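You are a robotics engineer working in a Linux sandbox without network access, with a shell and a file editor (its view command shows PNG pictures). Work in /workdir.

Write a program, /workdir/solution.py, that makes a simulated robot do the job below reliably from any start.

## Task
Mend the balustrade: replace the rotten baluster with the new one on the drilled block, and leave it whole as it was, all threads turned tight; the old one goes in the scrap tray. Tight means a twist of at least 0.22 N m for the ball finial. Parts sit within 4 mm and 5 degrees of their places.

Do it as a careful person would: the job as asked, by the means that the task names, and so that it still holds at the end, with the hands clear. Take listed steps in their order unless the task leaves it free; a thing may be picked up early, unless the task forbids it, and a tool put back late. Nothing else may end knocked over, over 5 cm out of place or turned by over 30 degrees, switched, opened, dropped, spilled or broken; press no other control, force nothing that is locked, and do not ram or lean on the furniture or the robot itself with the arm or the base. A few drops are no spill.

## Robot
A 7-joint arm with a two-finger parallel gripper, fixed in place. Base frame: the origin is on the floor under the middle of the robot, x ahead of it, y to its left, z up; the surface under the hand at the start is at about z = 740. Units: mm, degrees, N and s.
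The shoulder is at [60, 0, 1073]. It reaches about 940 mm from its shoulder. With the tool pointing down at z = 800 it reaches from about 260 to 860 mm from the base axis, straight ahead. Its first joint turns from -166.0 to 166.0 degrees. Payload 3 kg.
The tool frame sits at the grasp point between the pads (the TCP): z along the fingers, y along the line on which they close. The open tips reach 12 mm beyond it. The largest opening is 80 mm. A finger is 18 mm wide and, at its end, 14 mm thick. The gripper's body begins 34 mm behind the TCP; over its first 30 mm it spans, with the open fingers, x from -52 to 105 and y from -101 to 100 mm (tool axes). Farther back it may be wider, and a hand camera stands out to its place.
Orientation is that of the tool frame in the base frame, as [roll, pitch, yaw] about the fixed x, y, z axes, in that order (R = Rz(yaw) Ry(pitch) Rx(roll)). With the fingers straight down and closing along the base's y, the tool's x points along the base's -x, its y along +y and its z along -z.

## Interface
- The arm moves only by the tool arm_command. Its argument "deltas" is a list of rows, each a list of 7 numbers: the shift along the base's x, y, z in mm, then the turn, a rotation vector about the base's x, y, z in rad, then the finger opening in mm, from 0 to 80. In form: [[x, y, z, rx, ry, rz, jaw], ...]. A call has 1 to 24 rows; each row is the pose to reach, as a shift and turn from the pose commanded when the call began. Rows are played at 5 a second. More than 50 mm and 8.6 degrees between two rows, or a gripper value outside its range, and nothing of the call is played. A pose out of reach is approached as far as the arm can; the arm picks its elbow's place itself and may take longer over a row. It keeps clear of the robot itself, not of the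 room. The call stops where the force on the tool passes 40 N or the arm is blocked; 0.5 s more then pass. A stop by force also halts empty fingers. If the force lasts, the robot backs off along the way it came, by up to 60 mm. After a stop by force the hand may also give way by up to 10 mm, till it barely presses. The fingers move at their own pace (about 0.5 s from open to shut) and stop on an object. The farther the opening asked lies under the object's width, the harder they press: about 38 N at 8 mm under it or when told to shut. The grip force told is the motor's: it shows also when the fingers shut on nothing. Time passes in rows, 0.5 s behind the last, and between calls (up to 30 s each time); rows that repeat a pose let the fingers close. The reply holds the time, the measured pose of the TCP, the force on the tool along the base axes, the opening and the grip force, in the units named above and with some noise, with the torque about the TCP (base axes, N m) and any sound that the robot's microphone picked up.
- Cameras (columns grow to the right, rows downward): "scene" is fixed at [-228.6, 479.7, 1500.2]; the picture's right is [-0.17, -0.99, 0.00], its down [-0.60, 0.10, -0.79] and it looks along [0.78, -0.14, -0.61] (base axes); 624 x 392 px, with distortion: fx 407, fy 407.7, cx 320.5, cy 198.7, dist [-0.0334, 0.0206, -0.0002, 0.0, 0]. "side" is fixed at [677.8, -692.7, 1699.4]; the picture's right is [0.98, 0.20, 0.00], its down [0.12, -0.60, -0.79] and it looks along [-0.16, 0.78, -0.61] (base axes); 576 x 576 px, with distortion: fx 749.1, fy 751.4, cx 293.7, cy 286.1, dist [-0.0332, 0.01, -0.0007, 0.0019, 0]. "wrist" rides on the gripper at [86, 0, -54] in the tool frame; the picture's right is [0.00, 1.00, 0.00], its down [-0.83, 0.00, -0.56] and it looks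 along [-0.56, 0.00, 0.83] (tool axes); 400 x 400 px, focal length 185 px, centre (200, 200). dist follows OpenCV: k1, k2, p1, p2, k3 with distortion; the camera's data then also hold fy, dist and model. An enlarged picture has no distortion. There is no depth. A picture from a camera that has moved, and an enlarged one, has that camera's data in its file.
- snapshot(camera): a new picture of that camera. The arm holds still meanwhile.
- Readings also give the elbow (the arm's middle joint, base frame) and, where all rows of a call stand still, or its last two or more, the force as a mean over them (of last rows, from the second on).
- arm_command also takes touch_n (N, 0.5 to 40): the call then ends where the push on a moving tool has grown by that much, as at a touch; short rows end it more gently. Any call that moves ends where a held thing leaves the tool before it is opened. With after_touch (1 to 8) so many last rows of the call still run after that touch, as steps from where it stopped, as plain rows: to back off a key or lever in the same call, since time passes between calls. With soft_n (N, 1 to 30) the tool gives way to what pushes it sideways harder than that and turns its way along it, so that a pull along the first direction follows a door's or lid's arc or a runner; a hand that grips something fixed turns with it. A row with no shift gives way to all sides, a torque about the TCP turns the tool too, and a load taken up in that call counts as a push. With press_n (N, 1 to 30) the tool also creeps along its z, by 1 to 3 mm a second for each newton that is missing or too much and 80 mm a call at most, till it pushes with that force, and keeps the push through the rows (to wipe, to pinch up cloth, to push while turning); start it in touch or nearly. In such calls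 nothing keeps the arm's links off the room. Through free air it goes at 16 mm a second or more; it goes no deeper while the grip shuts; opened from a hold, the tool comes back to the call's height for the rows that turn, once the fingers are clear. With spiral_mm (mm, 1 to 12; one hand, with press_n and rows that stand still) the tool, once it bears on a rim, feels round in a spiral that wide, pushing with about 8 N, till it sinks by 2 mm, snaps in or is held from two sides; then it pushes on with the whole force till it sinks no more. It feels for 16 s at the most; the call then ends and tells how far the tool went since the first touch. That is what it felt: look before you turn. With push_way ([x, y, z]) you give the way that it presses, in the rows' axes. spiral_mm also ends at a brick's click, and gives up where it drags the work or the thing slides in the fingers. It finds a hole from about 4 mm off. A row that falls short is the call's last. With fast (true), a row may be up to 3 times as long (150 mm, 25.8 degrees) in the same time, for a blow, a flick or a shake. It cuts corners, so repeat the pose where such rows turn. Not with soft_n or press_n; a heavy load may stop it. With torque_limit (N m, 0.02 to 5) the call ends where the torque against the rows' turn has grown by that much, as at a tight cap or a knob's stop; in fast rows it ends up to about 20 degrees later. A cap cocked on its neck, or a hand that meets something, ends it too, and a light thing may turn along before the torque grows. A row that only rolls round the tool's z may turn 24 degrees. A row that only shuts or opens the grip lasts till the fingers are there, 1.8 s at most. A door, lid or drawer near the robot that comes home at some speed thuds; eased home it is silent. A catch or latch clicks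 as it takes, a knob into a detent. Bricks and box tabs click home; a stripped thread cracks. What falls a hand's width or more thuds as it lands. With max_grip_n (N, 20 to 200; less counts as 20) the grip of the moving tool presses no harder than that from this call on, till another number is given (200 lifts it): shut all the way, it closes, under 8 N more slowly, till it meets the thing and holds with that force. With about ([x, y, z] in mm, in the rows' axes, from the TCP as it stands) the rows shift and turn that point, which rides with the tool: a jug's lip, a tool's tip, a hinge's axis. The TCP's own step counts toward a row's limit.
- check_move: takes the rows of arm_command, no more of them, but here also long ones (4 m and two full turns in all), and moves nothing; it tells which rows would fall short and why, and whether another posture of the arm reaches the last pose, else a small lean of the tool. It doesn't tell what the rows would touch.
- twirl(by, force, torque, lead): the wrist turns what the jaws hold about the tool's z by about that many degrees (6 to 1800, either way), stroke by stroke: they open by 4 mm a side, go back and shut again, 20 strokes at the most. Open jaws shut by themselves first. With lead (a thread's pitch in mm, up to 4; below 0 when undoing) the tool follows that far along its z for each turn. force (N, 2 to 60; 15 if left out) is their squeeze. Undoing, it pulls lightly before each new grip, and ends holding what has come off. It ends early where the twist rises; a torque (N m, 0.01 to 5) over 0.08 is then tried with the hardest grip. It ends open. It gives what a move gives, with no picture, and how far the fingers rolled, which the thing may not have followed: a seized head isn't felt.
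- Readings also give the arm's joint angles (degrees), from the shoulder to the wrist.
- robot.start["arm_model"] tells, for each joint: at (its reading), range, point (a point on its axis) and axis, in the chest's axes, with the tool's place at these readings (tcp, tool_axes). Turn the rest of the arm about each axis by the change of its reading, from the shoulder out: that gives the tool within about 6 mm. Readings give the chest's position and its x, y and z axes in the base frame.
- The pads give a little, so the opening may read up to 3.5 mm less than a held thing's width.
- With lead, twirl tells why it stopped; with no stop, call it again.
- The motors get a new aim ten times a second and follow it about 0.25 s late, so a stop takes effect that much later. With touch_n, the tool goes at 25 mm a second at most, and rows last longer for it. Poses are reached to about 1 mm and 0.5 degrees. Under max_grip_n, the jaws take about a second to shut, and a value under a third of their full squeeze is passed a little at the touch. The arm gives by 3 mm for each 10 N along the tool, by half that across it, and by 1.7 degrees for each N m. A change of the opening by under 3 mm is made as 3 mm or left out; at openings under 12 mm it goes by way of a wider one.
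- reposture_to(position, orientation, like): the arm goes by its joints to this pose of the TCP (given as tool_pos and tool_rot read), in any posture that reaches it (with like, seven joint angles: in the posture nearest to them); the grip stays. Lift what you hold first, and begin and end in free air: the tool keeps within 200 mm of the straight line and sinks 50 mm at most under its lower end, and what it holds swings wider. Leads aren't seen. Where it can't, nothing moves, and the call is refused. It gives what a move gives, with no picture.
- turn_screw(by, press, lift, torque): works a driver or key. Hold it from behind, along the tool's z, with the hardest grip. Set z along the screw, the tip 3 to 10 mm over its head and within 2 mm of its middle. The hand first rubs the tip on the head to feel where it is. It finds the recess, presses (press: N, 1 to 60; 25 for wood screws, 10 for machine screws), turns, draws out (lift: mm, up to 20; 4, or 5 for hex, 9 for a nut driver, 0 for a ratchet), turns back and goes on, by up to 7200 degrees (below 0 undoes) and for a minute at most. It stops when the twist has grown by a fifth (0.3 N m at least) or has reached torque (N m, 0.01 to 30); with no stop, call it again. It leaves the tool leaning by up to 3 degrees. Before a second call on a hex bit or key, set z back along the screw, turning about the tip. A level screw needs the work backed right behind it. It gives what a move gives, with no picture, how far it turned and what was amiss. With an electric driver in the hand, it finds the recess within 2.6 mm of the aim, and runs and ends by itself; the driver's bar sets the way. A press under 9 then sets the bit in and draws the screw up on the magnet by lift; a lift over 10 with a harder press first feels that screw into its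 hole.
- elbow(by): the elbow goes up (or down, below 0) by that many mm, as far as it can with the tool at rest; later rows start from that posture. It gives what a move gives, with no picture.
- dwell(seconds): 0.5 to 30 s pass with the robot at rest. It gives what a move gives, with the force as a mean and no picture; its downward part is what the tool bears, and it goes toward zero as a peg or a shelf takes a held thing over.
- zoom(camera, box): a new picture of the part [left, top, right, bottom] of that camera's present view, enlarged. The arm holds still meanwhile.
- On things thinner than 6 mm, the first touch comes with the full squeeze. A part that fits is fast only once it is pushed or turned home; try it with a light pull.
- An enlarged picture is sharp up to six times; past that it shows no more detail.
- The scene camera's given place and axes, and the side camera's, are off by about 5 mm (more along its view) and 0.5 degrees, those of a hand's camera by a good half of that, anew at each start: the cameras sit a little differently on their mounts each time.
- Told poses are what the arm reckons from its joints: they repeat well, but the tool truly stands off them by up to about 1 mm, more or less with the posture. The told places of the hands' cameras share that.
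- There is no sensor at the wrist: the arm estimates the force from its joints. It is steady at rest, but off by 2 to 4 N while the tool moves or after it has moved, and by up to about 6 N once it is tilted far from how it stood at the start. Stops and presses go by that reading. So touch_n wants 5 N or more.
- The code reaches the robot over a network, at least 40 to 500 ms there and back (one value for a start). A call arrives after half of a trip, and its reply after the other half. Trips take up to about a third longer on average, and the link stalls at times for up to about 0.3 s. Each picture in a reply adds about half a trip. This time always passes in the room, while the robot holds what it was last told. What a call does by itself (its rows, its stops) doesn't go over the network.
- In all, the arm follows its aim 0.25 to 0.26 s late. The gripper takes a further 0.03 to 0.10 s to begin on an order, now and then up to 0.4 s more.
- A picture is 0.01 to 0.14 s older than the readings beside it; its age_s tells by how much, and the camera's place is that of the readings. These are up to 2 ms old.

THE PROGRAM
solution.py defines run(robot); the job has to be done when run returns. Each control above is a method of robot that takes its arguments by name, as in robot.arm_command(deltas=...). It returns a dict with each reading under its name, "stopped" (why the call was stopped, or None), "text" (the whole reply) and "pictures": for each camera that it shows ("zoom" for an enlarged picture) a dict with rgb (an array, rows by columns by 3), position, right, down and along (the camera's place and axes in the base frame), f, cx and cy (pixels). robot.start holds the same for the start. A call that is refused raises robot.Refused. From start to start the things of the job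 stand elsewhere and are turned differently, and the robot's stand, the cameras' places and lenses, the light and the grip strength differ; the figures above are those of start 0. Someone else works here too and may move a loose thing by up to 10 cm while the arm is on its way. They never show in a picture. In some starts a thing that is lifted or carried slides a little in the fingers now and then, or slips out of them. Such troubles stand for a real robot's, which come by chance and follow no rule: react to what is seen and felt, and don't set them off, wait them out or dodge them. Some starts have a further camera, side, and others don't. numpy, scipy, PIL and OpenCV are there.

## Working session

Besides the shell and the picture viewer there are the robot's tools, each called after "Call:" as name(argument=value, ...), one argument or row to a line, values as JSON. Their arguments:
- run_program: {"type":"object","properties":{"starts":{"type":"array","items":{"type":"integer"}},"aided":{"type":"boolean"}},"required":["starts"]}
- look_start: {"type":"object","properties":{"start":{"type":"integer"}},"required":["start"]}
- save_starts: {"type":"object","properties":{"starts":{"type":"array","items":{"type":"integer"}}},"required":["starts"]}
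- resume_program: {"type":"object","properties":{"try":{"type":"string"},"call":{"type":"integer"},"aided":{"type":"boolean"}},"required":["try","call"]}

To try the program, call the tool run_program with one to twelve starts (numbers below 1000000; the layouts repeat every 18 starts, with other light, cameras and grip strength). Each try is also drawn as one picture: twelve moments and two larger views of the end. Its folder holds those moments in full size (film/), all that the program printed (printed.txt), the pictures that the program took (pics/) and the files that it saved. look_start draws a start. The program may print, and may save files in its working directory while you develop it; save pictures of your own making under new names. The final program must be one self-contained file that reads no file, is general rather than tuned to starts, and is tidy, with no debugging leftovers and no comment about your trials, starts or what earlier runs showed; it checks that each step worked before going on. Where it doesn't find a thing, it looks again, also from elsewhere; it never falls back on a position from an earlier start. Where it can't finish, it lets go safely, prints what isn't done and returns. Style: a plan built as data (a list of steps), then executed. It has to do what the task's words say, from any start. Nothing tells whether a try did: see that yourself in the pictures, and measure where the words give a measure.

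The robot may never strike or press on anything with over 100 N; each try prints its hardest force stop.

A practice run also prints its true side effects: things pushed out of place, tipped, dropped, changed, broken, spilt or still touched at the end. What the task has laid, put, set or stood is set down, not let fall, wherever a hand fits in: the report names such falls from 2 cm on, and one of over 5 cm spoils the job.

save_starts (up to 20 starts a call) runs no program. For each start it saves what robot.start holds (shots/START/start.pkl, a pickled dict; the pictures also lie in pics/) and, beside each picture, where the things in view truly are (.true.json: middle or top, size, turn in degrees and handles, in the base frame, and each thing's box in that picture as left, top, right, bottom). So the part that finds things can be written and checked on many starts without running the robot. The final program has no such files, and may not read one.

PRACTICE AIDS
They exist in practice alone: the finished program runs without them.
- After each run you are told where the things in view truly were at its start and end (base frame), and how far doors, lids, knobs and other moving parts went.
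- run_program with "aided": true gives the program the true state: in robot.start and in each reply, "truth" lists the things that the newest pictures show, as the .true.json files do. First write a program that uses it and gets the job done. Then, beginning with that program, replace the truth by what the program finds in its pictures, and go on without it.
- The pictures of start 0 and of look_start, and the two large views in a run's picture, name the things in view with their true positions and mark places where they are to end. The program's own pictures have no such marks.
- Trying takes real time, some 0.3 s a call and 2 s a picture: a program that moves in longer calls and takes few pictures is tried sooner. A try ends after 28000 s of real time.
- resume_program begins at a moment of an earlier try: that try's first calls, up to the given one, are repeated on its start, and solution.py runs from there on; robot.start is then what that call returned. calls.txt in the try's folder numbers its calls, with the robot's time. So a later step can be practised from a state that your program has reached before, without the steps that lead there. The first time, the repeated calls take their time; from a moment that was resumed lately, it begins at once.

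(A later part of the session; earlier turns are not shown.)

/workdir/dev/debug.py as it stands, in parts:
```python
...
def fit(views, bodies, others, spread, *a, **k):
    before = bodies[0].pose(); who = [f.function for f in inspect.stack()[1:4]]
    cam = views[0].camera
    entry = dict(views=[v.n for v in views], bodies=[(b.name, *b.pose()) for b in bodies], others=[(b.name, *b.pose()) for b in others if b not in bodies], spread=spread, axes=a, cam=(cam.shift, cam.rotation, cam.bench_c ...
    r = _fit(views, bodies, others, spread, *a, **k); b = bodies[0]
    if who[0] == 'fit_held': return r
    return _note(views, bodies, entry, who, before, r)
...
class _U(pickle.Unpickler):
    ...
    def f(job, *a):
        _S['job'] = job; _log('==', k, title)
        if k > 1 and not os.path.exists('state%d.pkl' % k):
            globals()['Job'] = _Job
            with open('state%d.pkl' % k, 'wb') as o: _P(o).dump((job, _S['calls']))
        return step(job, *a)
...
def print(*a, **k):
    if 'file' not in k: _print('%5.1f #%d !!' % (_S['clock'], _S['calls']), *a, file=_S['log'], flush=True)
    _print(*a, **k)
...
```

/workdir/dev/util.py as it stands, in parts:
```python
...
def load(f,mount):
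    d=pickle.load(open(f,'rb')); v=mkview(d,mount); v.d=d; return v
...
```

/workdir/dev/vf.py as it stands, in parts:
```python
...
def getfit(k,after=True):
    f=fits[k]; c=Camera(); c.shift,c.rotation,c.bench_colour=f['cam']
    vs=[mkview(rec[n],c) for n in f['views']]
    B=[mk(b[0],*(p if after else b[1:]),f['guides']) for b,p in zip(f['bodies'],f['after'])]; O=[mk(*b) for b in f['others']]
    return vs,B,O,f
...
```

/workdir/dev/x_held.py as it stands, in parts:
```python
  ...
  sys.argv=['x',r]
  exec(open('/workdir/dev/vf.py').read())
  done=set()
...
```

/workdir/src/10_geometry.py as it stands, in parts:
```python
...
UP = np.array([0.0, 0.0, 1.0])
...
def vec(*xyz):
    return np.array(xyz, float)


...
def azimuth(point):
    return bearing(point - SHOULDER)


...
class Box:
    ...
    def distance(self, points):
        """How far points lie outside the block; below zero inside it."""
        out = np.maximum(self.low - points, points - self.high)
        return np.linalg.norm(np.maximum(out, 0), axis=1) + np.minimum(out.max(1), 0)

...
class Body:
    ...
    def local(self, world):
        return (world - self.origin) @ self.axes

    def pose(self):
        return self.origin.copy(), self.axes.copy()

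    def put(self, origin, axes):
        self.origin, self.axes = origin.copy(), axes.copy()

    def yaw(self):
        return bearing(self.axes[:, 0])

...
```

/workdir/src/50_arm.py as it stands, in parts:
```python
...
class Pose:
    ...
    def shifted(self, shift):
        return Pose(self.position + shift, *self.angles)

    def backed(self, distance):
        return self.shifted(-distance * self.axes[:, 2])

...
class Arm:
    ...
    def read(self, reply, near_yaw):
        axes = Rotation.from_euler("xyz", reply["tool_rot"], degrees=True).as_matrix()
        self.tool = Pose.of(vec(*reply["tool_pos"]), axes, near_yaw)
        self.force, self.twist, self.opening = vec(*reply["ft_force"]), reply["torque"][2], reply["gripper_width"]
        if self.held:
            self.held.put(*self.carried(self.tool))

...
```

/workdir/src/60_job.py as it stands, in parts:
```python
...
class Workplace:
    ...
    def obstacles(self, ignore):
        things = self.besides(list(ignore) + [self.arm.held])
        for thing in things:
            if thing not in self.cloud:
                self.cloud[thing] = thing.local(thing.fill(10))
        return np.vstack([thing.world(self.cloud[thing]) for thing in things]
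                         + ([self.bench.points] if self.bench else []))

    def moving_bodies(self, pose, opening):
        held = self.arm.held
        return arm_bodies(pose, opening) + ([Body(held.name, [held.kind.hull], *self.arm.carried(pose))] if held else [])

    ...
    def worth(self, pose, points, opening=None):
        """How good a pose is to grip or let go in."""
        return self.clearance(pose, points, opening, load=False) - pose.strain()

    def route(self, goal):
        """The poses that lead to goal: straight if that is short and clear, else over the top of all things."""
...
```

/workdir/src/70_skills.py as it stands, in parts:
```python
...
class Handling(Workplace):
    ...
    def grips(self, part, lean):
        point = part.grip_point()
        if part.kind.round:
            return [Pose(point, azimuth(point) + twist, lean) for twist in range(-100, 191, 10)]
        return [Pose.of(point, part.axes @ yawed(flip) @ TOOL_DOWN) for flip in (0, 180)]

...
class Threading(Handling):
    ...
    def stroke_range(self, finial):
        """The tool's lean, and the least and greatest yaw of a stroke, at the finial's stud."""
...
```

Call:
run_program(
  starts=[1,5,8,9,10,11],
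  aided=true,
)

```text
start 1: the program ran to its end; ended at 997 s after 472 calls; force stops 0; side effects: none; picture: runs/023_start1/film.png
truly, at the start (base frame, mm): balustrade sill middle [782.0, 310.0, 846.0], turned -61.0 degrees; baluster middle [743.0, 381.0, 841.0], turned -61.0 degrees; baluster middle [522.0, 147.0, 829.0], turned -54.0 degrees; baluster middle [796.0, 287.0, 841.0], turned -61.0 degrees; baluster middle [822.0, 239.0, 841.0], turned -61.0 degrees; drilled rail middle [782.0, 310.0, 913.0], turned -61.0 degrees; handrail middle [782.0, 310.0, 931.0], turned -61.0 degrees; ball finial middle [716.0, 428.0, 965.0], turned -61.0 degrees; ball finial middle [848.0, 192.0, 965.0], turned -61.0 degrees; rotten baluster middle [769.0, 334.0, 841.0], turned -61.0 degrees; scrap tray top [452.0, 442.0, 744.0], turned -26.0 degrees
truly, at the end (base frame, mm): balustrade sill middle [779.0, 304.0, 846.0], turned -62.0 degrees; baluster middle [741.0, 376.0, 841.0], turned -63.0 degrees; baluster middle [766.0, 328.0, 841.0], turned 81.0 degrees; baluster middle [791.0, 280.0, 841.0], turned -62.0 degrees; baluster middle [816.0, 232.0, 841.0], turned -62.0 degrees; drilled rail middle [779.0, 304.0, 913.0], turned -63.0 degrees; handrail middle [779.0, 304.0, 931.0], turned -62.0 degrees; ball finial middle [716.0, 424.0, 965.0], turned 10.0 degrees; ball finial middle [841.0, 184.0, 965.0], turned -71.0 degrees; rotten baluster middle [447.0, 438.0, 757.0], turned -26.0 degrees; scrap tray top [452.0, 442.0, 744.0], turned -26.0 degrees; drilled block middle [522.0, 147.0, 752.0], turned -54.0 degrees
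check the balustrade: the drilled rail does not sit in its place
check the balustrade: the drilled rail does not sit in its place
check the balustrade: the drilled rail does not sit in its place
Not done: check the balustrade; stand clear

start 5: the program ran to its end; ended at 894 s after 417 calls; force stops 0; side effects: none; picture: runs/023_start5/film.png
truly, at the start (base frame, mm): balustrade sill middle [584.0, 348.0, 846.0], turned -28.0 degrees; baluster middle [512.0, 386.0, 841.0], turned -28.0 degrees; baluster middle [409.0, 222.0, 829.0], turned -10.0 degrees; baluster middle [607.0, 335.0, 841.0], turned -28.0 degrees; baluster middle [655.0, 310.0, 841.0], turned -28.0 degrees; drilled rail middle [584.0, 348.0, 913.0], turned -28.0 degrees; handrail middle [584.0, 348.0, 931.0], turned -28.0 degrees; ball finial middle [464.0, 411.0, 965.0], turned -28.0 degrees; ball finial middle [703.0, 285.0, 965.0], turned -28.0 degrees; rotten baluster middle [560.0, 361.0, 841.0], turned -28.0 degrees; scrap tray top [41.0, 677.0, 744.0], turned -45.0 degrees; drilled block middle [409.0, 222.0, 752.0], turned -10.0 degrees
truly, at the end (base frame, mm): balustrade sill middle [585.0, 351.0, 846.0], turned -28.0 degrees; baluster middle [513.0, 390.0, 841.0], turned -28.0 degrees; baluster middle [561.0, 364.0, 841.0], turned -7.0 degrees; baluster middle [608.0, 339.0, 841.0], turned -29.0 degrees; baluster middle [656.0, 313.0, 841.0], turned -29.0 degrees; drilled rail middle [584.0, 352.0, 913.0], turned -28.0 degrees; handrail middle [585.0, 352.0, 931.0], turned -28.0 degrees; ball finial middle [466.0, 415.0, 965.0], turned 89.0 degrees; ball finial middle [704.0, 288.0, 965.0], turned 128.0 degrees; rotten baluster middle [49.0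, 680.0, 757.0], turned -42.0 degrees; scrap tray top [41.0, 677.0, 744.0], turned -45.0 degrees; drilled block middle [409.0, 222.0, 752.0], turned -10.0 degrees
The balustrade is mended.

start 8: the program ran to its end; ended at 924 s after 471 calls; force stops 0; side effects: none; picture: runs/023_start8/film.png
truly, at the start (base frame, mm): balustrade sill middle [715.0, 324.0, 846.0], turned -88.0 degrees; baluster middle [713.0, 405.0, 841.0], turned -88.0 degrees; baluster middle [533.0, 134.0, 829.0], turned -11.0 degrees; baluster middle [716.0, 297.0, 841.0], turned -88.0 degrees; baluster middle [718.0, 243.0, 841.0], turned -88.0 degrees; drilled rail middle [715.0, 324.0, 913.0], turned -88.0 degrees; handrail middle [715.0, 324.0, 931.0], turned -88.0 degrees; ball finial middle [711.0, 459.0, 965.0], turned -88.0 degrees; ball finial middle [720.0, 189.0, 965.0], turned -88.0 degrees; rotten baluster middle [714.0, 351.0, 841.0], turned -88.0 degrees; scrap tray top [253.0, 536.0, 744.0], turned -45.0 degrees
truly, at the end (base frame, mm): balustrade sill middle [714.0, 326.0, 846.0], turned -90.0 degrees; baluster middle [713.0, 406.0, 841.0], turned -86.0 degrees; baluster middle [714.0, 352.0, 841.0], turned 122.0 degrees; baluster middle [714.0, 298.0, 841.0], turned -89.0 degrees; baluster middle [714.0, 245.0, 841.0], turned -89.0 degrees; drilled rail middle [714.0, 325.0, 913.0], turned -89.0 degrees; handrail middle [715.0, 325.0, 931.0], turned -90.0 degrees; ball finial middle [713.0, 461.0, 965.0], turned 95.0 degrees; ball finial middle [715.0, 191.0, 965.0], turned -1.0 degrees; rotten baluster middle [248.0, 527.0, 757.0], turned -47.0 degrees; scrap tray top [254.0, 536.0, 744.0], turned -45.0 degrees; drilled block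 middle [533.0, 134.0, 752.0], turned -11.0 degrees
The balustrade is mended.

start 9: the program ran to its end; ended at 728 s after 400 calls; force stops 1, the hardest at 52 N; side effects: none; picture: runs/023_start9/film.png
truly, at the start (base frame, mm): balustrade sill middle [671.0, 356.0, 846.0], turned -54.0 degrees; baluster middle [624.0, 422.0, 841.0], turned -54.0 degrees; baluster middle [409.0, 327.0, 829.0], turned -57.0 degrees; baluster middle [687.0, 335.0, 841.0], turned -54.0 degrees; baluster middle [719.0, 291.0, 841.0], turned -54.0 degrees; drilled rail middle [671.0, 356.0, 913.0], turned -54.0 degrees; handrail middle [671.0, 356.0, 931.0], turned -54.0 degrees; ball finial middle [592.0, 465.0, 965.0], turned -54.0 degrees; ball finial middle [751.0, 248.0, 965.0], turned -54.0 degrees; rotten baluster middle [655.0, 378.0, 841.0], turned -54.0 degrees; scrap tray top [183.0, 748.0, 744.0], turned -45.0 degrees
truly, at the end (base frame, mm): balustrade sill middle [674.0, 356.0, 846.0], turned -53.0 degrees; baluster middle [626.0, 420.0, 841.0], turned -53.0 degrees; baluster middle [658.0, 378.0, 841.0], turned 82.0 degrees; baluster middle [690.0, 334.0, 841.0], turned -53.0 degrees; baluster middle [723.0, 291.0, 841.0], turned -53.0 degrees; drilled rail middle [674.0, 355.0, 913.0], turned -53.0 degrees; handrail middle [674.0, 356.0, 931.0], turned -53.0 degrees; ball finial middle [593.0, 464.0, 965.0], turned 168.0 degrees; ball finial middle [755.0, 248.0, 965.0], turned 11.0 degrees; rotten baluster middle [179.0, 744.0, 757.0], turned 135.0 degrees; scrap tray top [183.0, 748.0, 744.0], turned -45.0 degrees
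screw the second finial tight: the arm was stopped (stopped in row 17: the force on the tool passed its limit at 52 N (the readings are from after the stop); the commanded pose is now the measured one)
The balustrade is mended.

start 10: the program ran to its end; ended at 1247 s after 525 calls; force stops 0; side effects: none; picture: runs/023_start10/film.png
truly, at the start (base frame, mm): balustrade sill middle [803.0, 238.0, 846.0], turned -71.0 degrees; baluster middle [777.0, 315.0, 841.0], turned -71.0 degrees; baluster middle [595.0, 38.0, 829.0], turned -79.0 degrees; baluster middle [812.0, 212.0, 841.0], turned -71.0 degrees; baluster middle [829.0, 161.0, 841.0], turned -71.0 degrees; drilled rail middle [803.0, 238.0, 913.0], turned -71.0 degrees; handrail middle [803.0, 238.0, 931.0], turned -71.0 degrees; ball finial middle [760.0, 366.0, 965.0], turned -71.0 degrees; ball finial middle [846.0, 110.0, 965.0], turned -71.0 degrees; rotten baluster middle [795.0, 264.0, 841.0], turned -71.0 degrees; scrap tray top [431.0, 332.0, 744.0], turned -176.0 degrees
truly, at the end (base frame, mm): balustrade sill middle [807.0, 237.0, 846.0], turned -72.0 degrees; baluster middle [783.0, 314.0, 841.0], turned -72.0 degrees; baluster middle [799.0, 263.0, 841.0], turned -84.0 degrees; baluster middle [815.0, 211.0, 841.0], turned -72.0 degrees; baluster middle [832.0, 160.0, 841.0], turned -72.0 degrees; drilled rail middle [807.0, 237.0, 913.0], turned -72.0 degrees; handrail middle [807.0, 236.0, 931.0], turned -72.0 degrees; ball finial middle [766.0, 366.0, 965.0], turned 130.0 degrees; ball finial middle [848.0, 108.0, 965.0], turned 20.0 degrees; rotten baluster middle [430.0, 337.0, 757.0], turned 4.0 degrees; scrap tray top [431.0, 331.0, 744.0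], turned -176.0 degrees
check the balustrade: the baluster does not sit in its place
check the balustrade: the baluster does not sit in its place
check the balustrade: the baluster does not sit in its place
Not done: check the balustrade; stand clear

start 11: the program ran to its end; ended at 881 s after 380 calls; force stops 0; side effects: none; picture: runs/023_start11/film.png
truly, at the start (base frame, mm): balustrade sill middle [670.0, -227.0, 846.0], turned -46.0 degrees; baluster middle [614.0, -169.0, 841.0], turned -46.0 degrees; baluster middle [585.0, -516.0, 829.0], turned -61.0 degrees; baluster middle [689.0, -247.0, 841.0], turned -46.0 degrees; baluster middle [726.0, -286.0, 841.0], turned -46.0 degrees; drilled rail middle [670.0, -227.0, 913.0], turned -46.0 degrees; handrail middle [670.0, -227.0, 931.0], turned -46.0 degrees; ball finial middle [577.0, -130.0, 965.0], turned -46.0 degrees; ball finial middle [763.0, -325.0, 965.0], turned -46.0 degrees; rotten baluster middle [651.0, -208.0, 841.0], turned -46.0 degrees; scrap tray top [608.0, 100.0, 744.0], turned -90.0 degrees
truly, at the end (base frame, mm): balustrade sill middle [658.0, -216.0, 846.0], turned -48.0 degrees; baluster middle [603.0, -156.0, 841.0], turned -48.0 degrees; baluster middle [640.0, -196.0, 841.0], turned -37.0 degrees; baluster middle [676.0, -236.0, 841.0], turned -47.0 degrees; baluster middle [712.0, -276.0, 841.0], turned -46.0 degrees; drilled rail middle [657.0, -216.0, 913.0], turned -48.0 degrees; handrail middle [663.0, -212.0, 948.0], turned -50.0 degrees; ball finial middle [783.0, -50.0, 763.0], turned -100.0 degrees; ball finial middle [582.0, -389.0, 763.0], turned -79.0 degrees; rotten baluster middle [606.0, 96.0, 757.0], turned -90.0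 degrees; scrap tray top [608.0, 100.0, 744.0], turned -90.0 degrees
screw the second finial tight: the balustrade does not stay in its place
screw the second finial tight: the balustrade does not stay in its place
screw the second finial tight: the balustrade does not stay in its place
Not done: screw the second finial tight; screw the first finial tight; check the balustrade; stand clear
```

```bash
cd /workdir; grep -v search runs/023_start11/log.txt | sed -n '/== 10/,/== 11/p' | cut -c1-200 | tail -32; grep -v search runs/023_start11/log.txt | sed -n '/== 11/,/!!/p' | grep ' sill\|guides' | cut -c1-190 | head -8
```

```text
492.2 #210 == 10 put the handrail back
497.9 #211    travel<reach_for<take 24  [591.  246.4 961.8] F [-1.   2.5 -0.7] Tz -0.17 w 73.4  
499.4 #212    travel<reach_for<take 3  [590.9 246.4 905.1] F [-1.3  1.5 -0.4] Tz -0.13 w 73.4  
499.4 #213 fit64 confirm<locate v43 handrail 1 0.67 [639.7 248.6 749.9] yaw 3.1 tilt 0.0 d [-1.1 -0.9 -0.6] true [640.0, 249.0, 751.0] -177.0 0
502.1 #214    travel<reach_for<take 6  [640.  248.7 795.8] F [-1.   1.3  1.2] Tz -0.02 w 73.4  
505.2 #215    reach_for<take<put_in 9 {'touch_n': 8} [640.2 248.1 754. ] F [-0.7  2.3  0.6] Tz -0.12 w 73.4  
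505.2 #216 fit65 confirm<reach_for v44 handrail 1 0.80 [639.7 249.2 749.7] yaw 3.1 tilt 0.1 d [-0.   0.7 -0.2] true [640.0, 249.0, 751.0] -177.0 0
506.9 #217    move<reach_for<take 1  [639.5 248.8 754.2] F [-0.6  2.6  0.6] Tz -0.1 w 73.4  
508.2 #218    shut_on<take<put_in 1 {'max_grip_n': 200} [639.6 248.7 754.3] F [-0.8  2.7  0.9] Tz -0.13 w 50.0  
510.1 #219    pull<lift<take 5 {'touch_n': 9} [639.5 249.1 767.2] F [-0.6  1.2 -3. ] Tz -0.38 w 50.0  
515.2 #220    travel<sight_guides<seat 20  [ 698.  -202.4 1060.9] F [-0.5  2.1 -2.7] Tz -0.21 w 50.0  
515.2 #221 fit66 confirm<locate v45 sill 6 0.80 [ 668.6 -229.   739.5] yaw 133.5 tilt 0.1 d [0.1 0.3 0.7] true [670.0, -229.0, 846.0] -46.0 0
515.2 #222 fit67 sight_guides<seat v46 guides 1 0.80 [ 668.4 -229.1  739.5] yaw 133.5 tilt 0.1 d [-0.2 -0.1  0. ] 
519.7 #223    travel<hover<seat 12  [ 669.  -229.4  973.1] F [-1.1  1.2 -1.9] Tz -0.12 w 50.0  
519.7 #224 fit68 check_hold<hover v47 handrail 1 0.80 [ 667.8 -230.6  968.7] yaw 133.0 tilt 0.7 d [-1.1 -1.3  0.2] true [668.0, -229.0, 970.0] -47.0 1
521.8 #225    move<hover<seat 1  [ 670.1 -227.9  972.8] F [-1.6  1.9 -3. ] Tz -0.3 w 50.0  
522.8 #226    move<hover<seat 1  [ 670.1 -227.9  972.9] F [-1.7  1.8 -2.7] Tz -0.24 w 50.0  
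527.9 #227    seat<put_in<f 21 {'touch_n': 12} [ 669.5 -227.9  960.2] F [ 0.6  3.1 -2.5] Tz -0.25 w 50.0  
527.9 #228 fit69 check_hold<enter v48 handrail 1 0.80 [ 668.3 -229.1  955.9] yaw 133.3 tilt 0.5 d [-0.1  0.   0.1] true [669.0, -227.0, 957.0] -47.0 1
531.5 #229    seat<put_in<f 7 {'touch_n': 8} [ 669.9 -227.6  934.5] F [-1.3  1.7 -0.7] Tz -0.19 w 50.0  
532.8 #230    let_go<release<seat 1  [ 669.7 -227.8  933.1] F [-0.3  1.4 -0.5] Tz -0.34 w 74.1  
534.5 #231    move<release<seat 4  [ 669.7 -227.7  978.4] F [-0.1  2.4 -0.4] Tz -0.38 w 74.1  
534.5 #231 == 11 screw the second finial tight
573.0 #250    travel<sight_guides<start_thread 24  [ 554.9 -129.  1054. ] F [-2.6  2.3 -0.6] Tz -0.2 w 33.0  
575.7 #251    travel<sight_guides<start_thread 8  [ 575.3 -131.  1005.5] F [-0.3  0.9  0. ] Tz -0.1 w 33.0  
575.7 #252 fit83 confirm<locate v55 sill 7 0.25 [ 658.4 -221.8  739.7] yaw 130.8 tilt 0.1 d [-10.    7.4   0.2] true [658.0, -216.0, 846.0] -48.0 0
591.7 #257    travel<sight_guides<start_thread 24  [ 568.3 -118.7 1010.4] F [-1.   2.1  0.7] Tz -0.29 w 33.0  
592.9 #258    travel<sight_guides<start_thread 1  [ 567.3 -115.9 1005.3] F [-0.9  2.  -1.6] Tz -0.15 w 33.0  
592.9 #259 fit100 confirm<locate v58 sill 7 0.36 [ 654.  -218.7  740.4] yaw 131.1 tilt 0.1 d [-3.7 -2.1  0.8] true [658.0, -216.0, 846.0] -48.0 0
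608.8 #264    travel<sight_guides<start_thread 24  [ 567.9 -118.6 1010.4] F [ 0.1  0.4 -0.6] Tz -0.21 w 33.0  
609.8 #265    travel<sight_guides<start_thread 1  [ 567.7 -115.9 1004.9] F [-1.   2.3 -0.2] Tz -0.15 w 33.0  
```

```bash
cd /workdir && grep -v search runs/023_start9/log.txt | grep -B5 -A9 '!! screw' | cut -c1-190; for s in 1 10; do grep -v search runs/023_start$s/log.txt | sed -n '/== 13/,/!!/p' | grep fit | head -5 | cut -c1-180; done
```

```text
452.8 #232    seat<put_in<f 7 {'touch_n': 8} [671.9 357.6 934.6] F [-0.9 -0.3 -2.1] Tz 0.21 w 49.9  
454.1 #233    let_go<release<seat 1  [672.3 357.5 933.5] F [-0.3  0.  -0.7] Tz 0.23 w 74.1  
455.5 #234    move<release<seat 4  [671.5 357.6 978.2] F [-0.8 -0.1 -1.9] Tz 0.14 w 74.1  
455.5 #234 == 11 screw the second finial tight
460.0 #235    travel<reach_for<take 17  [543.9 332.5 891.1] F [-2.4 -3.  -2.2] Tz 0.06 w 51.9 stopped in row 17: the force on the tool passed its limit at 52 N (the readings are from a 
460.0 #235 !! screw the second finial tight: the arm was stopped (stopped in row 17: the force on the tool passed its limit at 52 N (the readings are from after the stop); the commanded pose
460.9 #236    recover<attempt<<genexpr> 1  [543.6 332.8 889.4] F [-4.3 -3.4  1.9] Tz 0.18 w 69.8  
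462.5 #237    move<recover<attempt 4  [538.  329.1 933. ] F [-0.4  0.3 -1.5] Tz 0.02 w 69.8  
462.5 #237 == 11 screw the second finial tight
464.8 #238    travel<reach_for<take 6  [538.3 329.7 831.6] F [-4.5 -2.5  2.2] Tz 0.05 w 51.9  
464.8 #239 fit69 confirm<locate v50 second finial 1 0.94 [538.5 330.6 769.3] yaw -9.6 tilt 0.0 d [-0.8  0.7  0.7] true [538.0, 330.0, 763.0] -100.0 0
466.0 #240    travel<reach_for<take 2  [536.4 330.  807.6] F [-4.3 -2.5 -0.1] Tz 0.05 w 51.9  
468.7 #241    reach_for<take<screw_on 9 {'touch_n': 8} [537.8 330.7 766.7] F [-2.5 -0.7 -1.6] Tz 0.13 w 51.9  
468.7 #242 fit70 confirm<reach_for v51 second finial 1 0.96 [538.4 330.7 768.6] yaw -9.6 tilt 0.1 d [-0.1  0.1 -0.7] true [538.0, 330.0, 763.0] -100.0 0
469.7 #243    move<reach_for<take 1  [537.9 330.5 765.6] F [-3.1  0.1 -0.9] Tz 0.14 w 51.9  
972.1 #455 fit87 confirm<locate v64 sill 9 0.89 [777.7 302.9 740.5] yaw 117.5 tilt 0.1 d [-1.6 -2.3 -0.3] true [779.0, 304.0, 846.0] -62.0 0
976.1 #458 fit88 confirm<locate v66 sill 9 0.87 [777.6 303.2 740.7] yaw 117.5 tilt 0.1 d [-0.1  0.3  0.3] true [779.0, 304.0, 846.0] -62.0 0
976.1 #459 fit89 inspect<f v67 baluster 1 0.71 [815.1 231.2 841.7] yaw 117.5 tilt 0.1 d [ 0.  -0.   0.1] true [816.0, 232.0, 841.0] -62.0 0
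976.1 #459 fit90 inspect<f v67 baluster 1 0.78 [790.7 279.5 842. ] yaw 117.5 tilt 0.1 d [0.5 0.4 0.3] true [791.0, 280.0, 841.0] -62.0 0
976.1 #459 fit91 inspect<f v67 baluster 1 0.63 [741.2 375.3 841.8] yaw 117.5 tilt 0.1 d [0.9 0.2 0. ] true [741.0, 376.0, 841.0] -63.0 0
1220.5 #508 fit89 confirm<locate v68 sill 9 0.81 [807.9 236.5 739.3] yaw 107.5 tilt 0.0 d [ 0.2 -1.4 -0.8] true [807.0, 237.0, 846.0] -72.0 0
1225.0 #511 fit90 confirm<locate v70 sill 9 0.84 [808.  236.5 739.8] yaw 107.5 tilt 0.0 d [ 0.1 -0.   0.5] true [807.0, 237.0, 846.0] -72.0 0
1225.0 #512 fit91 inspect<f v71 baluster 1 0.76 [832.2 158.8 843.7] yaw 107.5 tilt 0.1 d [-0.2 -0.4  2.8] true [832.0, 160.0, 841.0] -72.0 0
1225.0 #512 fit92 inspect<f v71 baluster 1 0.75 [816.4 211.2 836.8] yaw 107.5 tilt 0.1 d [ 0.2  0.5 -4. ] true [815.0, 211.0, 841.0] -72.0 0
1229.5 #514 fit93 confirm<locate v72 sill 9 0.82 [807.9 236.1 739.3] yaw 107.5 tilt 0.0 d [-0.  -0.3 -0.5] true [807.0, 237.0, 846.0] -72.0 0
```

```bash
cd /workdir && grep -v search runs/023_start11/log.txt | sed -n '/== 11/,/#251/p' | cut -c1-185; grep -v search runs/023_start9/log.txt | grep 'fit' | grep 'new baluster\|block' | head -3 | cut -c1-170; ls runs/023_start9/film
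```

```text
534.5 #231 == 11 screw the second finial tight
540.6 #232    travel<reach_for<take 24  [ 503.   -54.6 1037.1] F [-1.   1.2 -0.8] Tz -0.21 w 52.0  
544.3 #233    travel<reach_for<take 14  [480.5 -30.2 833.5] F [0.1 1.6 0.7] Tz -0.23 w 52.0  
544.3 #234 fit70 confirm<locate v49 second finial 1 0.95 [481.5 -29.3 768.9] yaw -6.1 tilt 0.0 d [1.4 0.3 0.9] true [482.0, -29.0, 763.0] -95.0 0
546.2 #235    travel<reach_for<take 2  [481.6 -29.7 810.9] F [-1.   1.6 -0.8] Tz -0.14 w 52.0  
549.4 #236    reach_for<take<screw_on 9 {'touch_n': 8} [481.8 -29.9 769.4] F [-1.7  2.9 -1.3] Tz -0.16 w 52.0  
549.4 #237 fit71 confirm<reach_for v50 second finial 1 0.14 [483.6 -32.  769.5] yaw -6.1 tilt 0.0 d [ 2.2 -2.6  0.6] true [486.0, -122.0, 763.0] -91.0 0
551.5 #238    move<reach_for<take 3  [481.7 -29.8 811.3] F [-0.4  1.2 -1.4] Tz -0.26 w 52.0  
553.0 #239    travel<reach_for<take 2  [481.4 -29.8 834.1] F [-2.   1.6 -0.7] Tz -0.32 w 52.0  
553.0 #240 fit72 confirm<locate v51 second finial 1 0.00 [481.5 -29.3 768.9] yaw -6.1 tilt 0.0 d [0. 0. 0.] true [486.0, -122.0, 763.0] -91.0 0
557.3 #242    travel<reach_for<take 9  [ 485.1 -122.2  834.2] F [-1.2  0.4 -1.2] Tz -0.2 w 52.0  
557.3 #243 fit81 confirm<locate v53 second finial 1 0.95 [ 484.7 -121.9  769.2] yaw -6.1 tilt 0.0 d [-0.5 -0.7  0.2] true [486.0, -122.0, 763.0] -91.0 0
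559.3 #244    travel<reach_for<take 2  [ 485.2 -122.2  811.4] F [-0.2  2.  -0.9] Tz -0.19 w 52.0  
562.4 #245    reach_for<take<screw_on 9 {'touch_n': 8} [ 485.1 -122.5  769.5] F [-1.2  1.9  0. ] Tz -0.03 w 52.0  
562.4 #246 fit82 confirm<reach_for v54 second finial 1 0.96 [ 484.5 -121.9  768.5] yaw -6.1 tilt 0.2 d [-0.2  0.  -0.7] true [486.0, -122.0, 763.0] -91.0 0
564.1 #247    move<reach_for<take 1  [ 485.  -122.6  768.5] F [-0.6  1.2  0.1] Tz -0.12 w 52.0  
565.4 #248    shut_on<take<screw_on 1 {'max_grip_n': 200} [ 485.  -122.6  768.6] F [-0.7  1.   0.1] Tz -0.12 w 33.3  
567.3 #249    pull<lift<take 5 {'touch_n': 9} [ 484.5 -122.2  782.6] F [-1.   2.1 -0.3] Tz -0.43 w 33.0  
573.0 #250    travel<sight_guides<start_thread 24  [ 554.9 -129.  1054. ] F [-2.6  2.3 -0.6] Tz -0.2 w 33.0  
575.7 #251    travel<sight_guides<start_thread 8  [ 575.3 -131.  1005.5] F [-0.3  0.9  0. ] Tz -0.1 w 33.0  
665.6 #288 == 11 screw the second finial tight
667.5 #289    travel<reach_for<take 3  [480.6 -30.3 833.1] F [-1.3  1.5  0.9] Tz -0.34 w 51.7  
667.5 #290 fit160 confirm<locate v69 second finial 1 0.95 [480.7 -30.7 768.9] yaw -43.9 tilt 0.0 d [ 0.4 -0.4  0.9] true [481.0, -31.0, 763.0] -130.0 0
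669.4 #291    travel<reach_for<take 2  [480.9 -30.8 810.7] F [-1.2  0.3 -0.2] Tz -0.21 w 51.7  
672.5 #292    reach_for<take<screw_on 9 {'touch_n': 8} [480.8 -31.  769.4] F [-0.8  0.8  1.6] Tz -0.23 w 51.7  
672.5 #293 fit161 confirm<reach_for v70 second finial 1 0.96 [480.7 -30.4 768.5] yaw -43.9 tilt 0.2 d [-0.   0.3 -0.4] true [481.0, -31.0, 763.0] -130.0 0
674.2 #294    move<reach_for<take 1  [480.8 -31.3 768.5] F [-1.   0.5  1.3] Tz -0.07 w 51.7  
675.5 #295    shut_on<take<screw_on 1 {'max_grip_n': 200} [480.8 -31.2 768.6] F [-1.1  0.4  1.5] Tz -0.08 w 32.3  
677.5 #296    pull<lift<take 5 {'touch_n': 9} [480.6 -31.  783. ] F [-0.3  1.5 -0.7] Tz -0.32 w 32.3  
683.2 #297    travel<sight_guides<start_thread 24  [ 530.8  -81.6 1054.2] F [-0.9  2.3 -1.3] Tz -0.34 w 32.3  
687.1 #298    travel<sight_guides<start_thread 15  [ 566.8 -116.9 1005. ] F [-1.   1.1 -0.2] Tz -0.24 w 32.3  
687.1 #299 fit162 confirm<locate v71 sill 7 0.40 [ 654.2 -219.   740. ] yaw 131.0 tilt 0.1 d [-2.5 -1.7  0.4] true [658.0, -216.0, 846.0] -48.0 0
694.8 #301    travel<look_from_above<locate 24  [ 562.7 -181.  1134.9] F [-1.2  1.9 -0.5] Tz -0.25 w 32.3  
695.9 #302    travel<look_from_above<locate 1  [ 562.8 -183.5 1140.1] F [-1.1  1.  -1.3] Tz -0.24 w 32.3  
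700.5 #304    travel<look_from_above<locate 12  [ 622.8 -311.8 1140.5] F [-1.   1.7 -1. ] Tz -0.2 w 32.3  
706.4 #306    travel<sight_guides<start_thread 18  [ 566.4 -116.8 1004.8] F [-1.4  3.4 -0.7] Tz -0.1 w 32.3  
706.4 #307 fit187 confirm<locate v75 sill 7 0.39 [ 654.5 -218.8  739.9] yaw 131.1 tilt 0.1 d [-2.  -1.2  0.4] true [658.0, -216.0, 846.0] -48.0 0
714.1 #309    travel<look_from_above<locate 24  [ 562.9 -180.9 1134.4] F [-0.5  2.  -0.3] Tz -0.29 w 32.3  
715.1 #310    travel<look_from_above<locate 1  [ 562.9 -183.9 1139.6] F [-1.5  2.1 -1. ] Tz -0.24 w 32.3  
719.8 #312    travel<look_from_above<locate 12  [ 622.2 -312.2 1140.3] F [-1.2  1.5 -0.9] Tz -0.1 w 32.3  
725.5 #314    travel<sight_guides<start_thread 18  [ 565.6 -117.  1004.8] F [-0.7  2.5 -0.1] Tz -0.15 w 32.3  
725.5 #315 fit212 confirm<locate v79 sill 7 0.39 [ 656.3 -217.5  739.8] yaw 132.1 tilt 0.1 d [-0.1 -0.2  0.3] true [658.0, -216.0, 846.0] -48.0 0
733.3 #317    travel<look_from_above<locate 24  [ 562.9 -181.  1134.6] F [ 0.3  0.6 -0.1] Tz -0.35 w 32.3  
734.4 #318    travel<look_from_above<locate 1  [ 562.3 -183.4 1140.2] F [-0.3  0.9 -0.7] Tz -0.23 w 32.3  
739.1 #320    travel<look_from_above<locate 12  [ 622.2 -312.2 1139.7] F [-0.8  2.2 -0.8] Tz -0.12 w 32.3  
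745.0 #322    travel<sight_guides<start_thread 18  [ 566.6 -116.2 1004.6] F [-1.8  2.5 -0.3] Tz -0.03 w 32.3  
745.0 #323 fit237 confirm<locate v83 sill 7 0.40 [ 654.1 -218.8  740.2] yaw 131.0 tilt 0.1 d [-2.7 -1.4  0.7] true [658.0, -216.0, 846.0] -48.0 0
752.8 #325    travel<look_from_above<locate 24  [ 562.9 -180.7 1134.6] F [-0.6  1.9 -0.8] Tz -0.31 w 32.3  
754.0 #326    travel<look_from_above<locate 1  [ 563.3 -183.7 1139.7] F [-0.2  1.9 -0.3] Tz -0.2 w 32.3  
754.0 #327 !! screw the second finial tight: the balustrade does not stay in its place
763.6 #328    travel<set_down<recover 20  [480.3 -31.1 823.2] F [-0.9  3.  -1.2] Tz -0.21 w 32.3  
763.6 #329 fit254 check_hold<set_down v86 second finial 1 0.96 [479.3 -30.9 823. ] yaw -64.0 tilt 0.6 d [-0.8 -0.5 -0.1] true [480.0, -31.0, 817.0] -149.0 1
765.8 #330    move<set_down<recover 1  [481.4 -30.7 818. ] F [-0.9  0.8 -0.2] Tz -0.1 w 32.3  
769.5 #331    set_down<recover<attempt 10 {'touch_n': 6} [480.6 -30.5 768.7] F [-1.3  1.1  1.4] Tz -0.06 w 32.3 stopped in row 10: the force on the tool changed by as much as was asked;
770.8 #332    let_go<release<set_down 1  [480.7 -30.6 768.6] F [-1.2  1.3  0.5] Tz -0.08 w 52.4  
772.4 #333    move<release<set_down 4  [481.  -30.4 813.8] F [0.  1.  0.5] Tz -0.43 w 52.4  
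773.6 #334    recover<attempt<<genexpr> 1  [480.9 -30.3 813.8] F [-0.2  1.2  0.5] Tz -0.38 w 70.0  
775.3 #335    move<recover<attempt 4  [480.4 -29.4 858.7] F [-1.   1.5 -0.5] Tz -0.33 w 70.0  
775.3 #335 == 11 screw the second finial tight
777.1 #336    travel<reach_for<take 3  [480.7 -30.3 833.2] F [-1.5  2.1  0.3] Tz -0.24 w 52.4  
777.1 #337 fit255 confirm<locate v87 second finial 1 0.95 [480.4 -30.8 768.9] yaw -64.0 tilt 0.0 d [ 0.9 -0.5  0.9] true [481.0, -31.0, 763.0] -149.0 0
779.0 #338    travel<reach_for<take 2  [481.6 -31.2 810.6] F [-0.5  0.8  0.5] Tz -0.09 w 52.4  
782.1 #339    reach_for<take<screw_on 9 {'touch_n': 8} [481.5 -31.  769.2] F [-0.9  1.   0.9] Tz -0.09 w 52.4  
782.1 #340 fit256 confirm<reach_for v88 second finial 1 0.94 [480.2 -30.5 768.5] yaw -64.0 tilt 0.2 d [-0.2  0.3 -0.5] true [481.0, -31.0, 763.0] -149.0 0
783.8 #341    move<reach_for<take 1  [481.5 -31.2 768.4] F [-1.3  0.6  1.1] Tz -0.21 w 52.4  
785.1 #342    shut_on<take<screw_on 1 {'max_grip_n': 200} [481.4 -31.1 768.4] F [-1.1  0.8  1.2] Tz -0.21 w 33.3  
787.1 #343    pull<lift<take 5 {'touch_n': 9} [480.8 -31.  782. ] F [-0.4  2.1 -0.1] Tz -0.22 w 33.3  
792.8 #344    travel<sight_guides<start_thread 24  [ 532.6  -81.  1053.6] F [-1.4  2.6 -0.2] Tz -0.22 w 33.3  
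796.7 #345    travel<sight_guides<start_thread 15  [ 567.8 -116.  1005. ] F [-1.1  1.8 -0.4] Tz -0.06 w 33.3  
796.7 #346 fit257 confirm<locate v89 sill 7 0.38 [ 654.  -219.3  739.9] yaw 131.0 tilt 0.1 d [-4.1 -2.2  0.4] true [658.0, -216.0, 846.0] -48.0 0
804.3 #348    travel<look_from_above<locate 24  [ 565.  -180.9 1135.1] F [-2.6  1.8 -1.4] Tz -0.09 w 33.0  
805.4 #349    travel<look_from_above<locate 1  [ 564.2 -183.  1139.6] F [-0.2  2.5 -1. ] Tz -0.17 w 33.0  
812.3 #351    travel<sight_guides<start_thread 24  [ 567.9 -118.7 1010.2] F [-1.   1.4  0.2] Tz -0.24 w 33.0  
813.4 #352    travel<sight_guides<start_thread 1  [ 567.9 -115.9 1005.3] F [-0.3  1.9 -0.3] Tz -0.15 w 33.0  
813.4 #353 fit274 confirm<locate v92 sill 7 0.39 [ 653.8 -218.9  739.6] yaw 131.0 tilt 0.1 d [-4.4 -2.1  0.1] true [658.0, -216.0, 846.0] -48.0 0
821.1 #355    travel<look_from_above<locate 24  [ 564.9 -180.2 1134.5] F [-1.   1.5  0. ] Tz -0.28 w 33.0  
822.1 #356    travel<look_from_above<locate 1  [ 565.  -182.8 1139.9] F [-0.8  0.6 -1.1] Tz -0.33 w 33.0  
829.1 #358    travel<sight_guides<start_thread 24  [ 568.2 -118.1 1010.3] F [-0.1  2.2 -0.1] Tz -0.09 w 33.0  
830.2 #359    travel<sight_guides<start_thread 1  [ 568.5 -115.4 1005.2] F [-1.2  2.9  0.5] Tz -0.18 w 33.0  
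830.2 #360 fit291 confirm<locate v95 sill 7 0.41 [ 654.4 -219.4  740.2] yaw 131.0 tilt 0.1 d [-3.5 -2.9  0.6] true [658.0, -216.0, 846.0] -48.0 0
837.9 #362    travel<look_from_above<locate 24  [ 564.5 -180.2 1134.8] F [ 0.2  1.1 -0.3] Tz -0.3 w 33.0  
839.0 #363    travel<look_from_above<locate 1  [ 564.6 -183.  1139.8] F [ 0.   1.2 -1.7] Tz -0.28 w 33.0  
846.0 #365    travel<sight_guides<start_thread 24  [ 568.9 -118.2 1010.4] F [-0.5  0.6  0.2] Tz -0.17 w 33.0  
847.0 #366    travel<sight_guides<start_thread 1  [ 568.3 -115.2 1005.1] F [-1.   2.  -0.8] Tz -0.2 w 33.0  
847.0 #367 fit308 confirm<locate v98 sill 7 0.38 [ 653.7 -219.2  739.8] yaw 131.0 tilt 0.1 d [-4.5 -2.4  0.3] true [658.0, -216.0, 846.0] -48.0 0
854.7 #369    travel<look_from_above<locate 24  [ 565.1 -181.  1134.7] F [-1.5  2.9 -0.6] Tz -0.26 w 33.0  
855.8 #370    travel<look_from_above<locate 1  [ 564.4 -183.1 1139.9] F [-1.2  1.3 -0.5] Tz -0.22 w 33.0  
855.8 #371 !! screw the second finial tight: the balustrade does not stay in its place
864.8 #372    travel<set_down<recover 20  [782.5 -50.2 823.4] F [-1.9  1.5 -1.4] Tz -0.32 w 33.0  
864.8 #373 fit325 check_hold<set_down v101 second finial 1 0.96 [780.  -50.5 823. ] yaw -13.8 tilt 0.6 d [-1.3 -0.3 -0.5] true [781.0, -50.0, 817.0] -100.0 0
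866.9 #374    move<set_down<recover 1  [783.8 -50.1 818.9] F [-1.1  1.4 -0.5] Tz -0.1 w 32.6  
870.6 #375    set_down<recover<attempt 10 {'touch_n': 6} [783.7 -50.  768.9] F [-1.2  2.2  1.6] Tz -0.07 w 32.6 stopped in row 10: the force on the tool changed by as much as was asked;
871.9 #376    let_go<release<set_down 1  [783.7 -50.  768.8] F [-1.   2.2  1.3] Tz -0.06 w 51.7  
873.6 #377    move<release<set_down 4  [783.5 -50.  813.7] F [-0.4  1.2  0.6] Tz -0.19 w 51.7  
874.8 #378    recover<attempt<run 1  [783.7 -50.2 813.7] F [-0.3  1.2  0.6] Tz -0.19 w 69.7  
876.6 #379    move<recover<attempt 4  [784.7 -50.6 858.8] F [-1.2  0.8 -0.1] Tz -0.22 w 69.7  
880.5 #380    travel<look_from_above<stand_clear 15  [ 495.4  -30.4 1190.3] F [-1.1  2.   0.7] Tz -0.38 w 69.7  
880.5 #380 !! Not done: screw the second finial tight; screw the first finial tight; check the balustrade; stand clear
355.7 #174 fit51 confirm<locate v32 new baluster 2 0.86 [410.6 327.  828.4] yaw 0.0 tilt 0.0 d [-0.1  0.7 -0.7] true [409.0, 327.0, 829.0] -57.0 0
359.6 #177 fit52 confirm<reach_for v33 new baluster 1 0.95 [410.3 326.9 827.6] yaw -0.0 tilt 0.3 d [-0.3 -0.1 -0.8] true [409.0, 327.0, 829.0] -57.0 0
375.6 #186 fit55 check_hold<hover v36 new baluster 1 0.97 [660.1 378.4 858.9] yaw 139.6 tilt 0.3 d [ 3.  -0.2 -0.5] true [658.0, 378.0, 860.0] 82.0 0
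00_0s.png
01_25s.png
02_62s.png
03_88s.png
04_132s.png
05_165s.png
06_238s.png
07_301s.png
08_418s.png
09_518s.png
10_674s.png
11_728s.png
```

```bash
cd /workdir && python3 dev/vf.py 023_start11 400 3 68 69 83
```

```text
(no output)
```

View /workdir/dev/m.png

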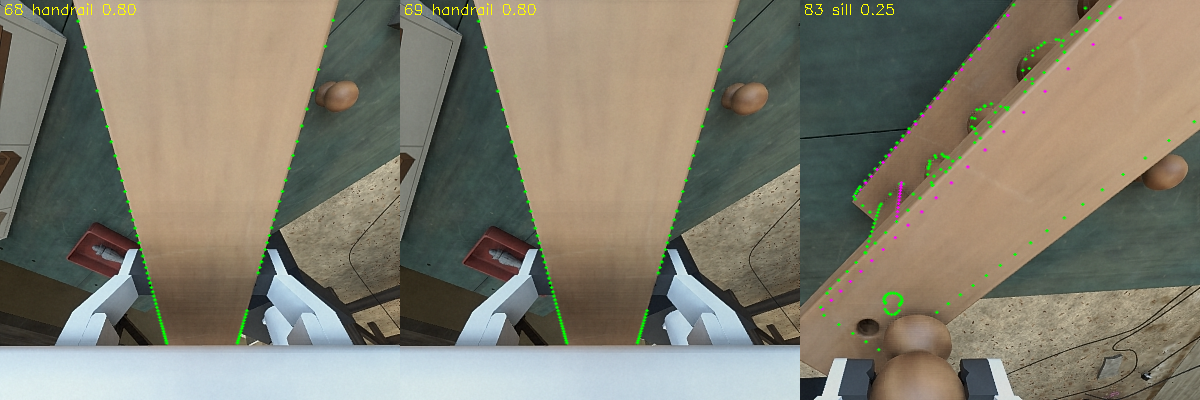

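```bash
cd /workdir && cat > dev/st.py <<'E'
exec(open('/workdir/dev/util.py').read())
class _U(pickle.Unpickler):
    def persistent_load(s, i): return None if i in('robot','view') else globals()[i[2:]] if i[0]=='g' else globals()[i[2:]].solids
    def find_class(s,m,n): return globals()[n] if n in globals() and m.split('.')[0] not in ('numpy','builtins','scipy') else super().find_class(m,n)
def state(run,k): return _U(open(glob.glob(f'/workdir/runs/{run}*')[0]+f'/state{k}.pkl','rb')).load()[0]
def detail(j,pose,pts,op=None):
    return ' '.join('%s:%s'%(b.name[:4],[int(min(99,s.distance(b.local(pts)).min())) for s in b.solids]) for b in j.moving_bodies(pose,op or j.arm.jaw))
E
cat > dev/x1.py <<'E'
exec(open('/workdir/dev/st.py').read())
for run,moved in (('023_start9',None),('023_start11',(484.7,-121.9,769))):
    j=state(run,11); f=j.parts['second finial']
    if moved: f.origin=vec(*moved)
    lean,lo,hi=j.stroke_range(f); pts=j.obstacles([f])
    g=max(j.grips(f,lean),key=lambda p:j.worth(p,pts,52)); j.arm.jaw=52
    print(run,lean,g.position,g.yaw,'az',azimuth(g.position),j.worth(g,pts,52),'sill',j.sill.origin,j.sill.yaw())
    for h in (0,40,65,100,140,180): print(h,detail(j,g.shifted(h*UP),pts))
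    if not moved:
        for p in j.route(g.backed(65))[-7:]: print(p.position,round(p.yaw),detail(j,p,pts))
E
python3 dev/x1.py
```

```text
023_start9 0 [539.39 329.91 768.67] -55.464670083328144 az 34.535329916671856 0.8256855086838684 sill [673.4  357.28 739.56] 126.87355197920614
0 fing:[44, 43, 40, 32] grip:[9, 17, 26] wris:[10] fore:[0]
40 fing:[55, 73, 45, 59] grip:[0, 57, 26] wris:[16] fore:[12]
65 fing:[73, 95, 61, 63] grip:[-3, 64, 26] wris:[16] fore:[20]
100 fing:[99, 99, 67, 51] grip:[-3, 64, 45] wris:[19] fore:[41]
140 fing:[99, 99, 58, 48] grip:[1, 64, 81] wris:[53] fore:[74]
180 fing:[99, 99, 58, 54] grip:[41, 76, 99] wris:[92] fore:[99]
[539.39 329.91 944.6 ] -55 fing:[99, 99, 58, 52] grip:[37, 74, 99] wris:[88] fore:[99]
[539.39 329.91 926.11] -55 fing:[99, 99, 58, 48] grip:[18, 67, 98] wris:[69] fore:[89]
[539.39 329.91 907.62] -55 fing:[99, 99, 58, 48] grip:[0, 64, 80] wris:[52] fore:[73]
[539.39 329.91 889.14] -55 fing:[99, 99, 59, 48] grip:[-3, 64, 63] wris:[34] fore:[57]
[539.39 329.91 870.65] -55 fing:[99, 99, 66, 50] grip:[-3, 64, 47] wris:[20] fore:[42]
[539.39 329.91 852.16] -55 fing:[88, 99, 73, 57] grip:[-3, 64, 33] wris:[16] fore:[29]
[539.39 329.91 833.67] -55 fing:[73, 95, 61, 63] grip:[-3, 64, 26] wris:[16] fore:[20]
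023_start11 0 [ 484.7 -121.9  769. ] 3.9851374311842065 az -16.014862568815794 -23.04911621062692 sill [ 668.4  -229.14  739.52] 133.4636001470911
0 fing:[29, 30, 53, 53] grip:[14, 73, -23] wris:[2] fore:[91]
40 fing:[36, 56, 57, 67] grip:[0, 77, -22] wris:[19] fore:[99]
65 fing:[55, 56, 69, 67] grip:[-5, 76, 2] wris:[44] fore:[99]
100 fing:[55, 46, 57, 48] grip:[-5, 76, 33] wris:[79] fore:[99]
140 fing:[44, 43, 47, 45] grip:[1, 76, 70] wris:[99] fore:[99]
180 fing:[44, 50, 47, 52] grip:[41, 87, 99] wris:[99] fore:[99]
```

```bash
cd /workdir && cat > dev/x2.py <<'E'
import sys,glob as G
for r in sorted(G.glob('/workdir/runs/02[123]_*')):
  sys.argv=['x',r]; exec(open('/workdir/dev/vf.py').read())
  ks=[k for k,f in enumerate(fits) if f['who'][0]=='inspect']
  if not ks: continue
  vs,B,O,f=getfit(ks[0],after=False); things=B+O; out=[]
  for p in things:
    if p.name in('sill','tray','block') or 'rotten' in p.name: continue
    o=p.pose(); s=fit(vs,[p],things,(1,1,0.7,.3,.3,.3)); out.append('%s %.2f/%.1f'%(p.name[:3],s,np.linalg.norm(p.origin-o[0]))); p.put(*o)
  print(r[-11:],*out)
E
python3 dev/x2.py
```

```text
/021_start3 bal 0.75/0.5 bal 0.69/0.7 bal 0.77/0.8 dri 0.00/0.0 han 0.85/0.7 fir 0.73/0.5 sec 0.78/0.3 new 0.67/0.7
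/022_start0 bal 0.70/0.1 bal 0.81/0.4 bal 0.79/0.6 dri 0.76/0.5 han 0.81/0.5 fir 0.75/0.1 sec 0.81/0.9 new 0.72/0.3
/022_start2 bal 0.77/0.8 bal 0.80/0.5 bal 0.83/0.5 dri 0.83/0.5 han 0.93/1.1 fir 0.89/0.6 sec 0.81/0.6 new 0.82/0.4
/022_start4 bal 0.78/0.5 bal 0.81/0.3 bal 0.84/0.4 dri 0.71/0.4 han 0.87/0.9 fir 0.82/0.3 sec 0.80/0.1 new 0.80/0.4
/022_start6 bal 0.75/0.4 bal 0.81/0.2 bal 0.77/0.6 dri 0.71/0.3 han 0.92/0.9 fir 0.90/0.2 sec 0.88/0.2 new 0.80/0.3
/022_start7 bal 0.74/1.0 bal 0.76/0.3 bal 0.74/0.7 dri 0.71/0.5 han 0.92/0.7 fir 0.80/0.4 sec 0.89/0.5 new 0.76/0.5
/023_start1 bal 0.71/0.1 bal 0.78/0.5 bal 0.60/0.6 dri 0.77/0.4 han 0.86/0.4 fir 0.84/0.2 sec 0.83/0.1 new 0.76/0.3
023_start10 bal 0.73/0.5 bal 0.70/0.4 bal 0.75/0.6 dri 0.00/0.0 han 0.86/1.0 fir 0.82/0.4 sec 0.91/0.2 new 0.75/0.4
/023_start5 bal 0.78/0.1 bal 0.77/0.1 bal 0.73/0.6 dri 0.79/0.1 han 0.93/1.1 fir 0.83/0.0 sec 0.87/0.4 new 0.78/0.4
/023_start8 bal 0.78/0.7 bal 0.76/0.7 bal 0.79/0.2 dri 0.80/1.3 han 0.88/1.0 fir 0.76/0.9 sec 0.91/0.5 new 0.67/1.0
/023_start9 bal 0.80/0.6 bal 0.80/0.5 bal 0.77/0.2 dri 0.00/0.0 han 0.84/0.4 fir 0.68/0.4 sec 0.81/0.1 new 0.78/0.5
```

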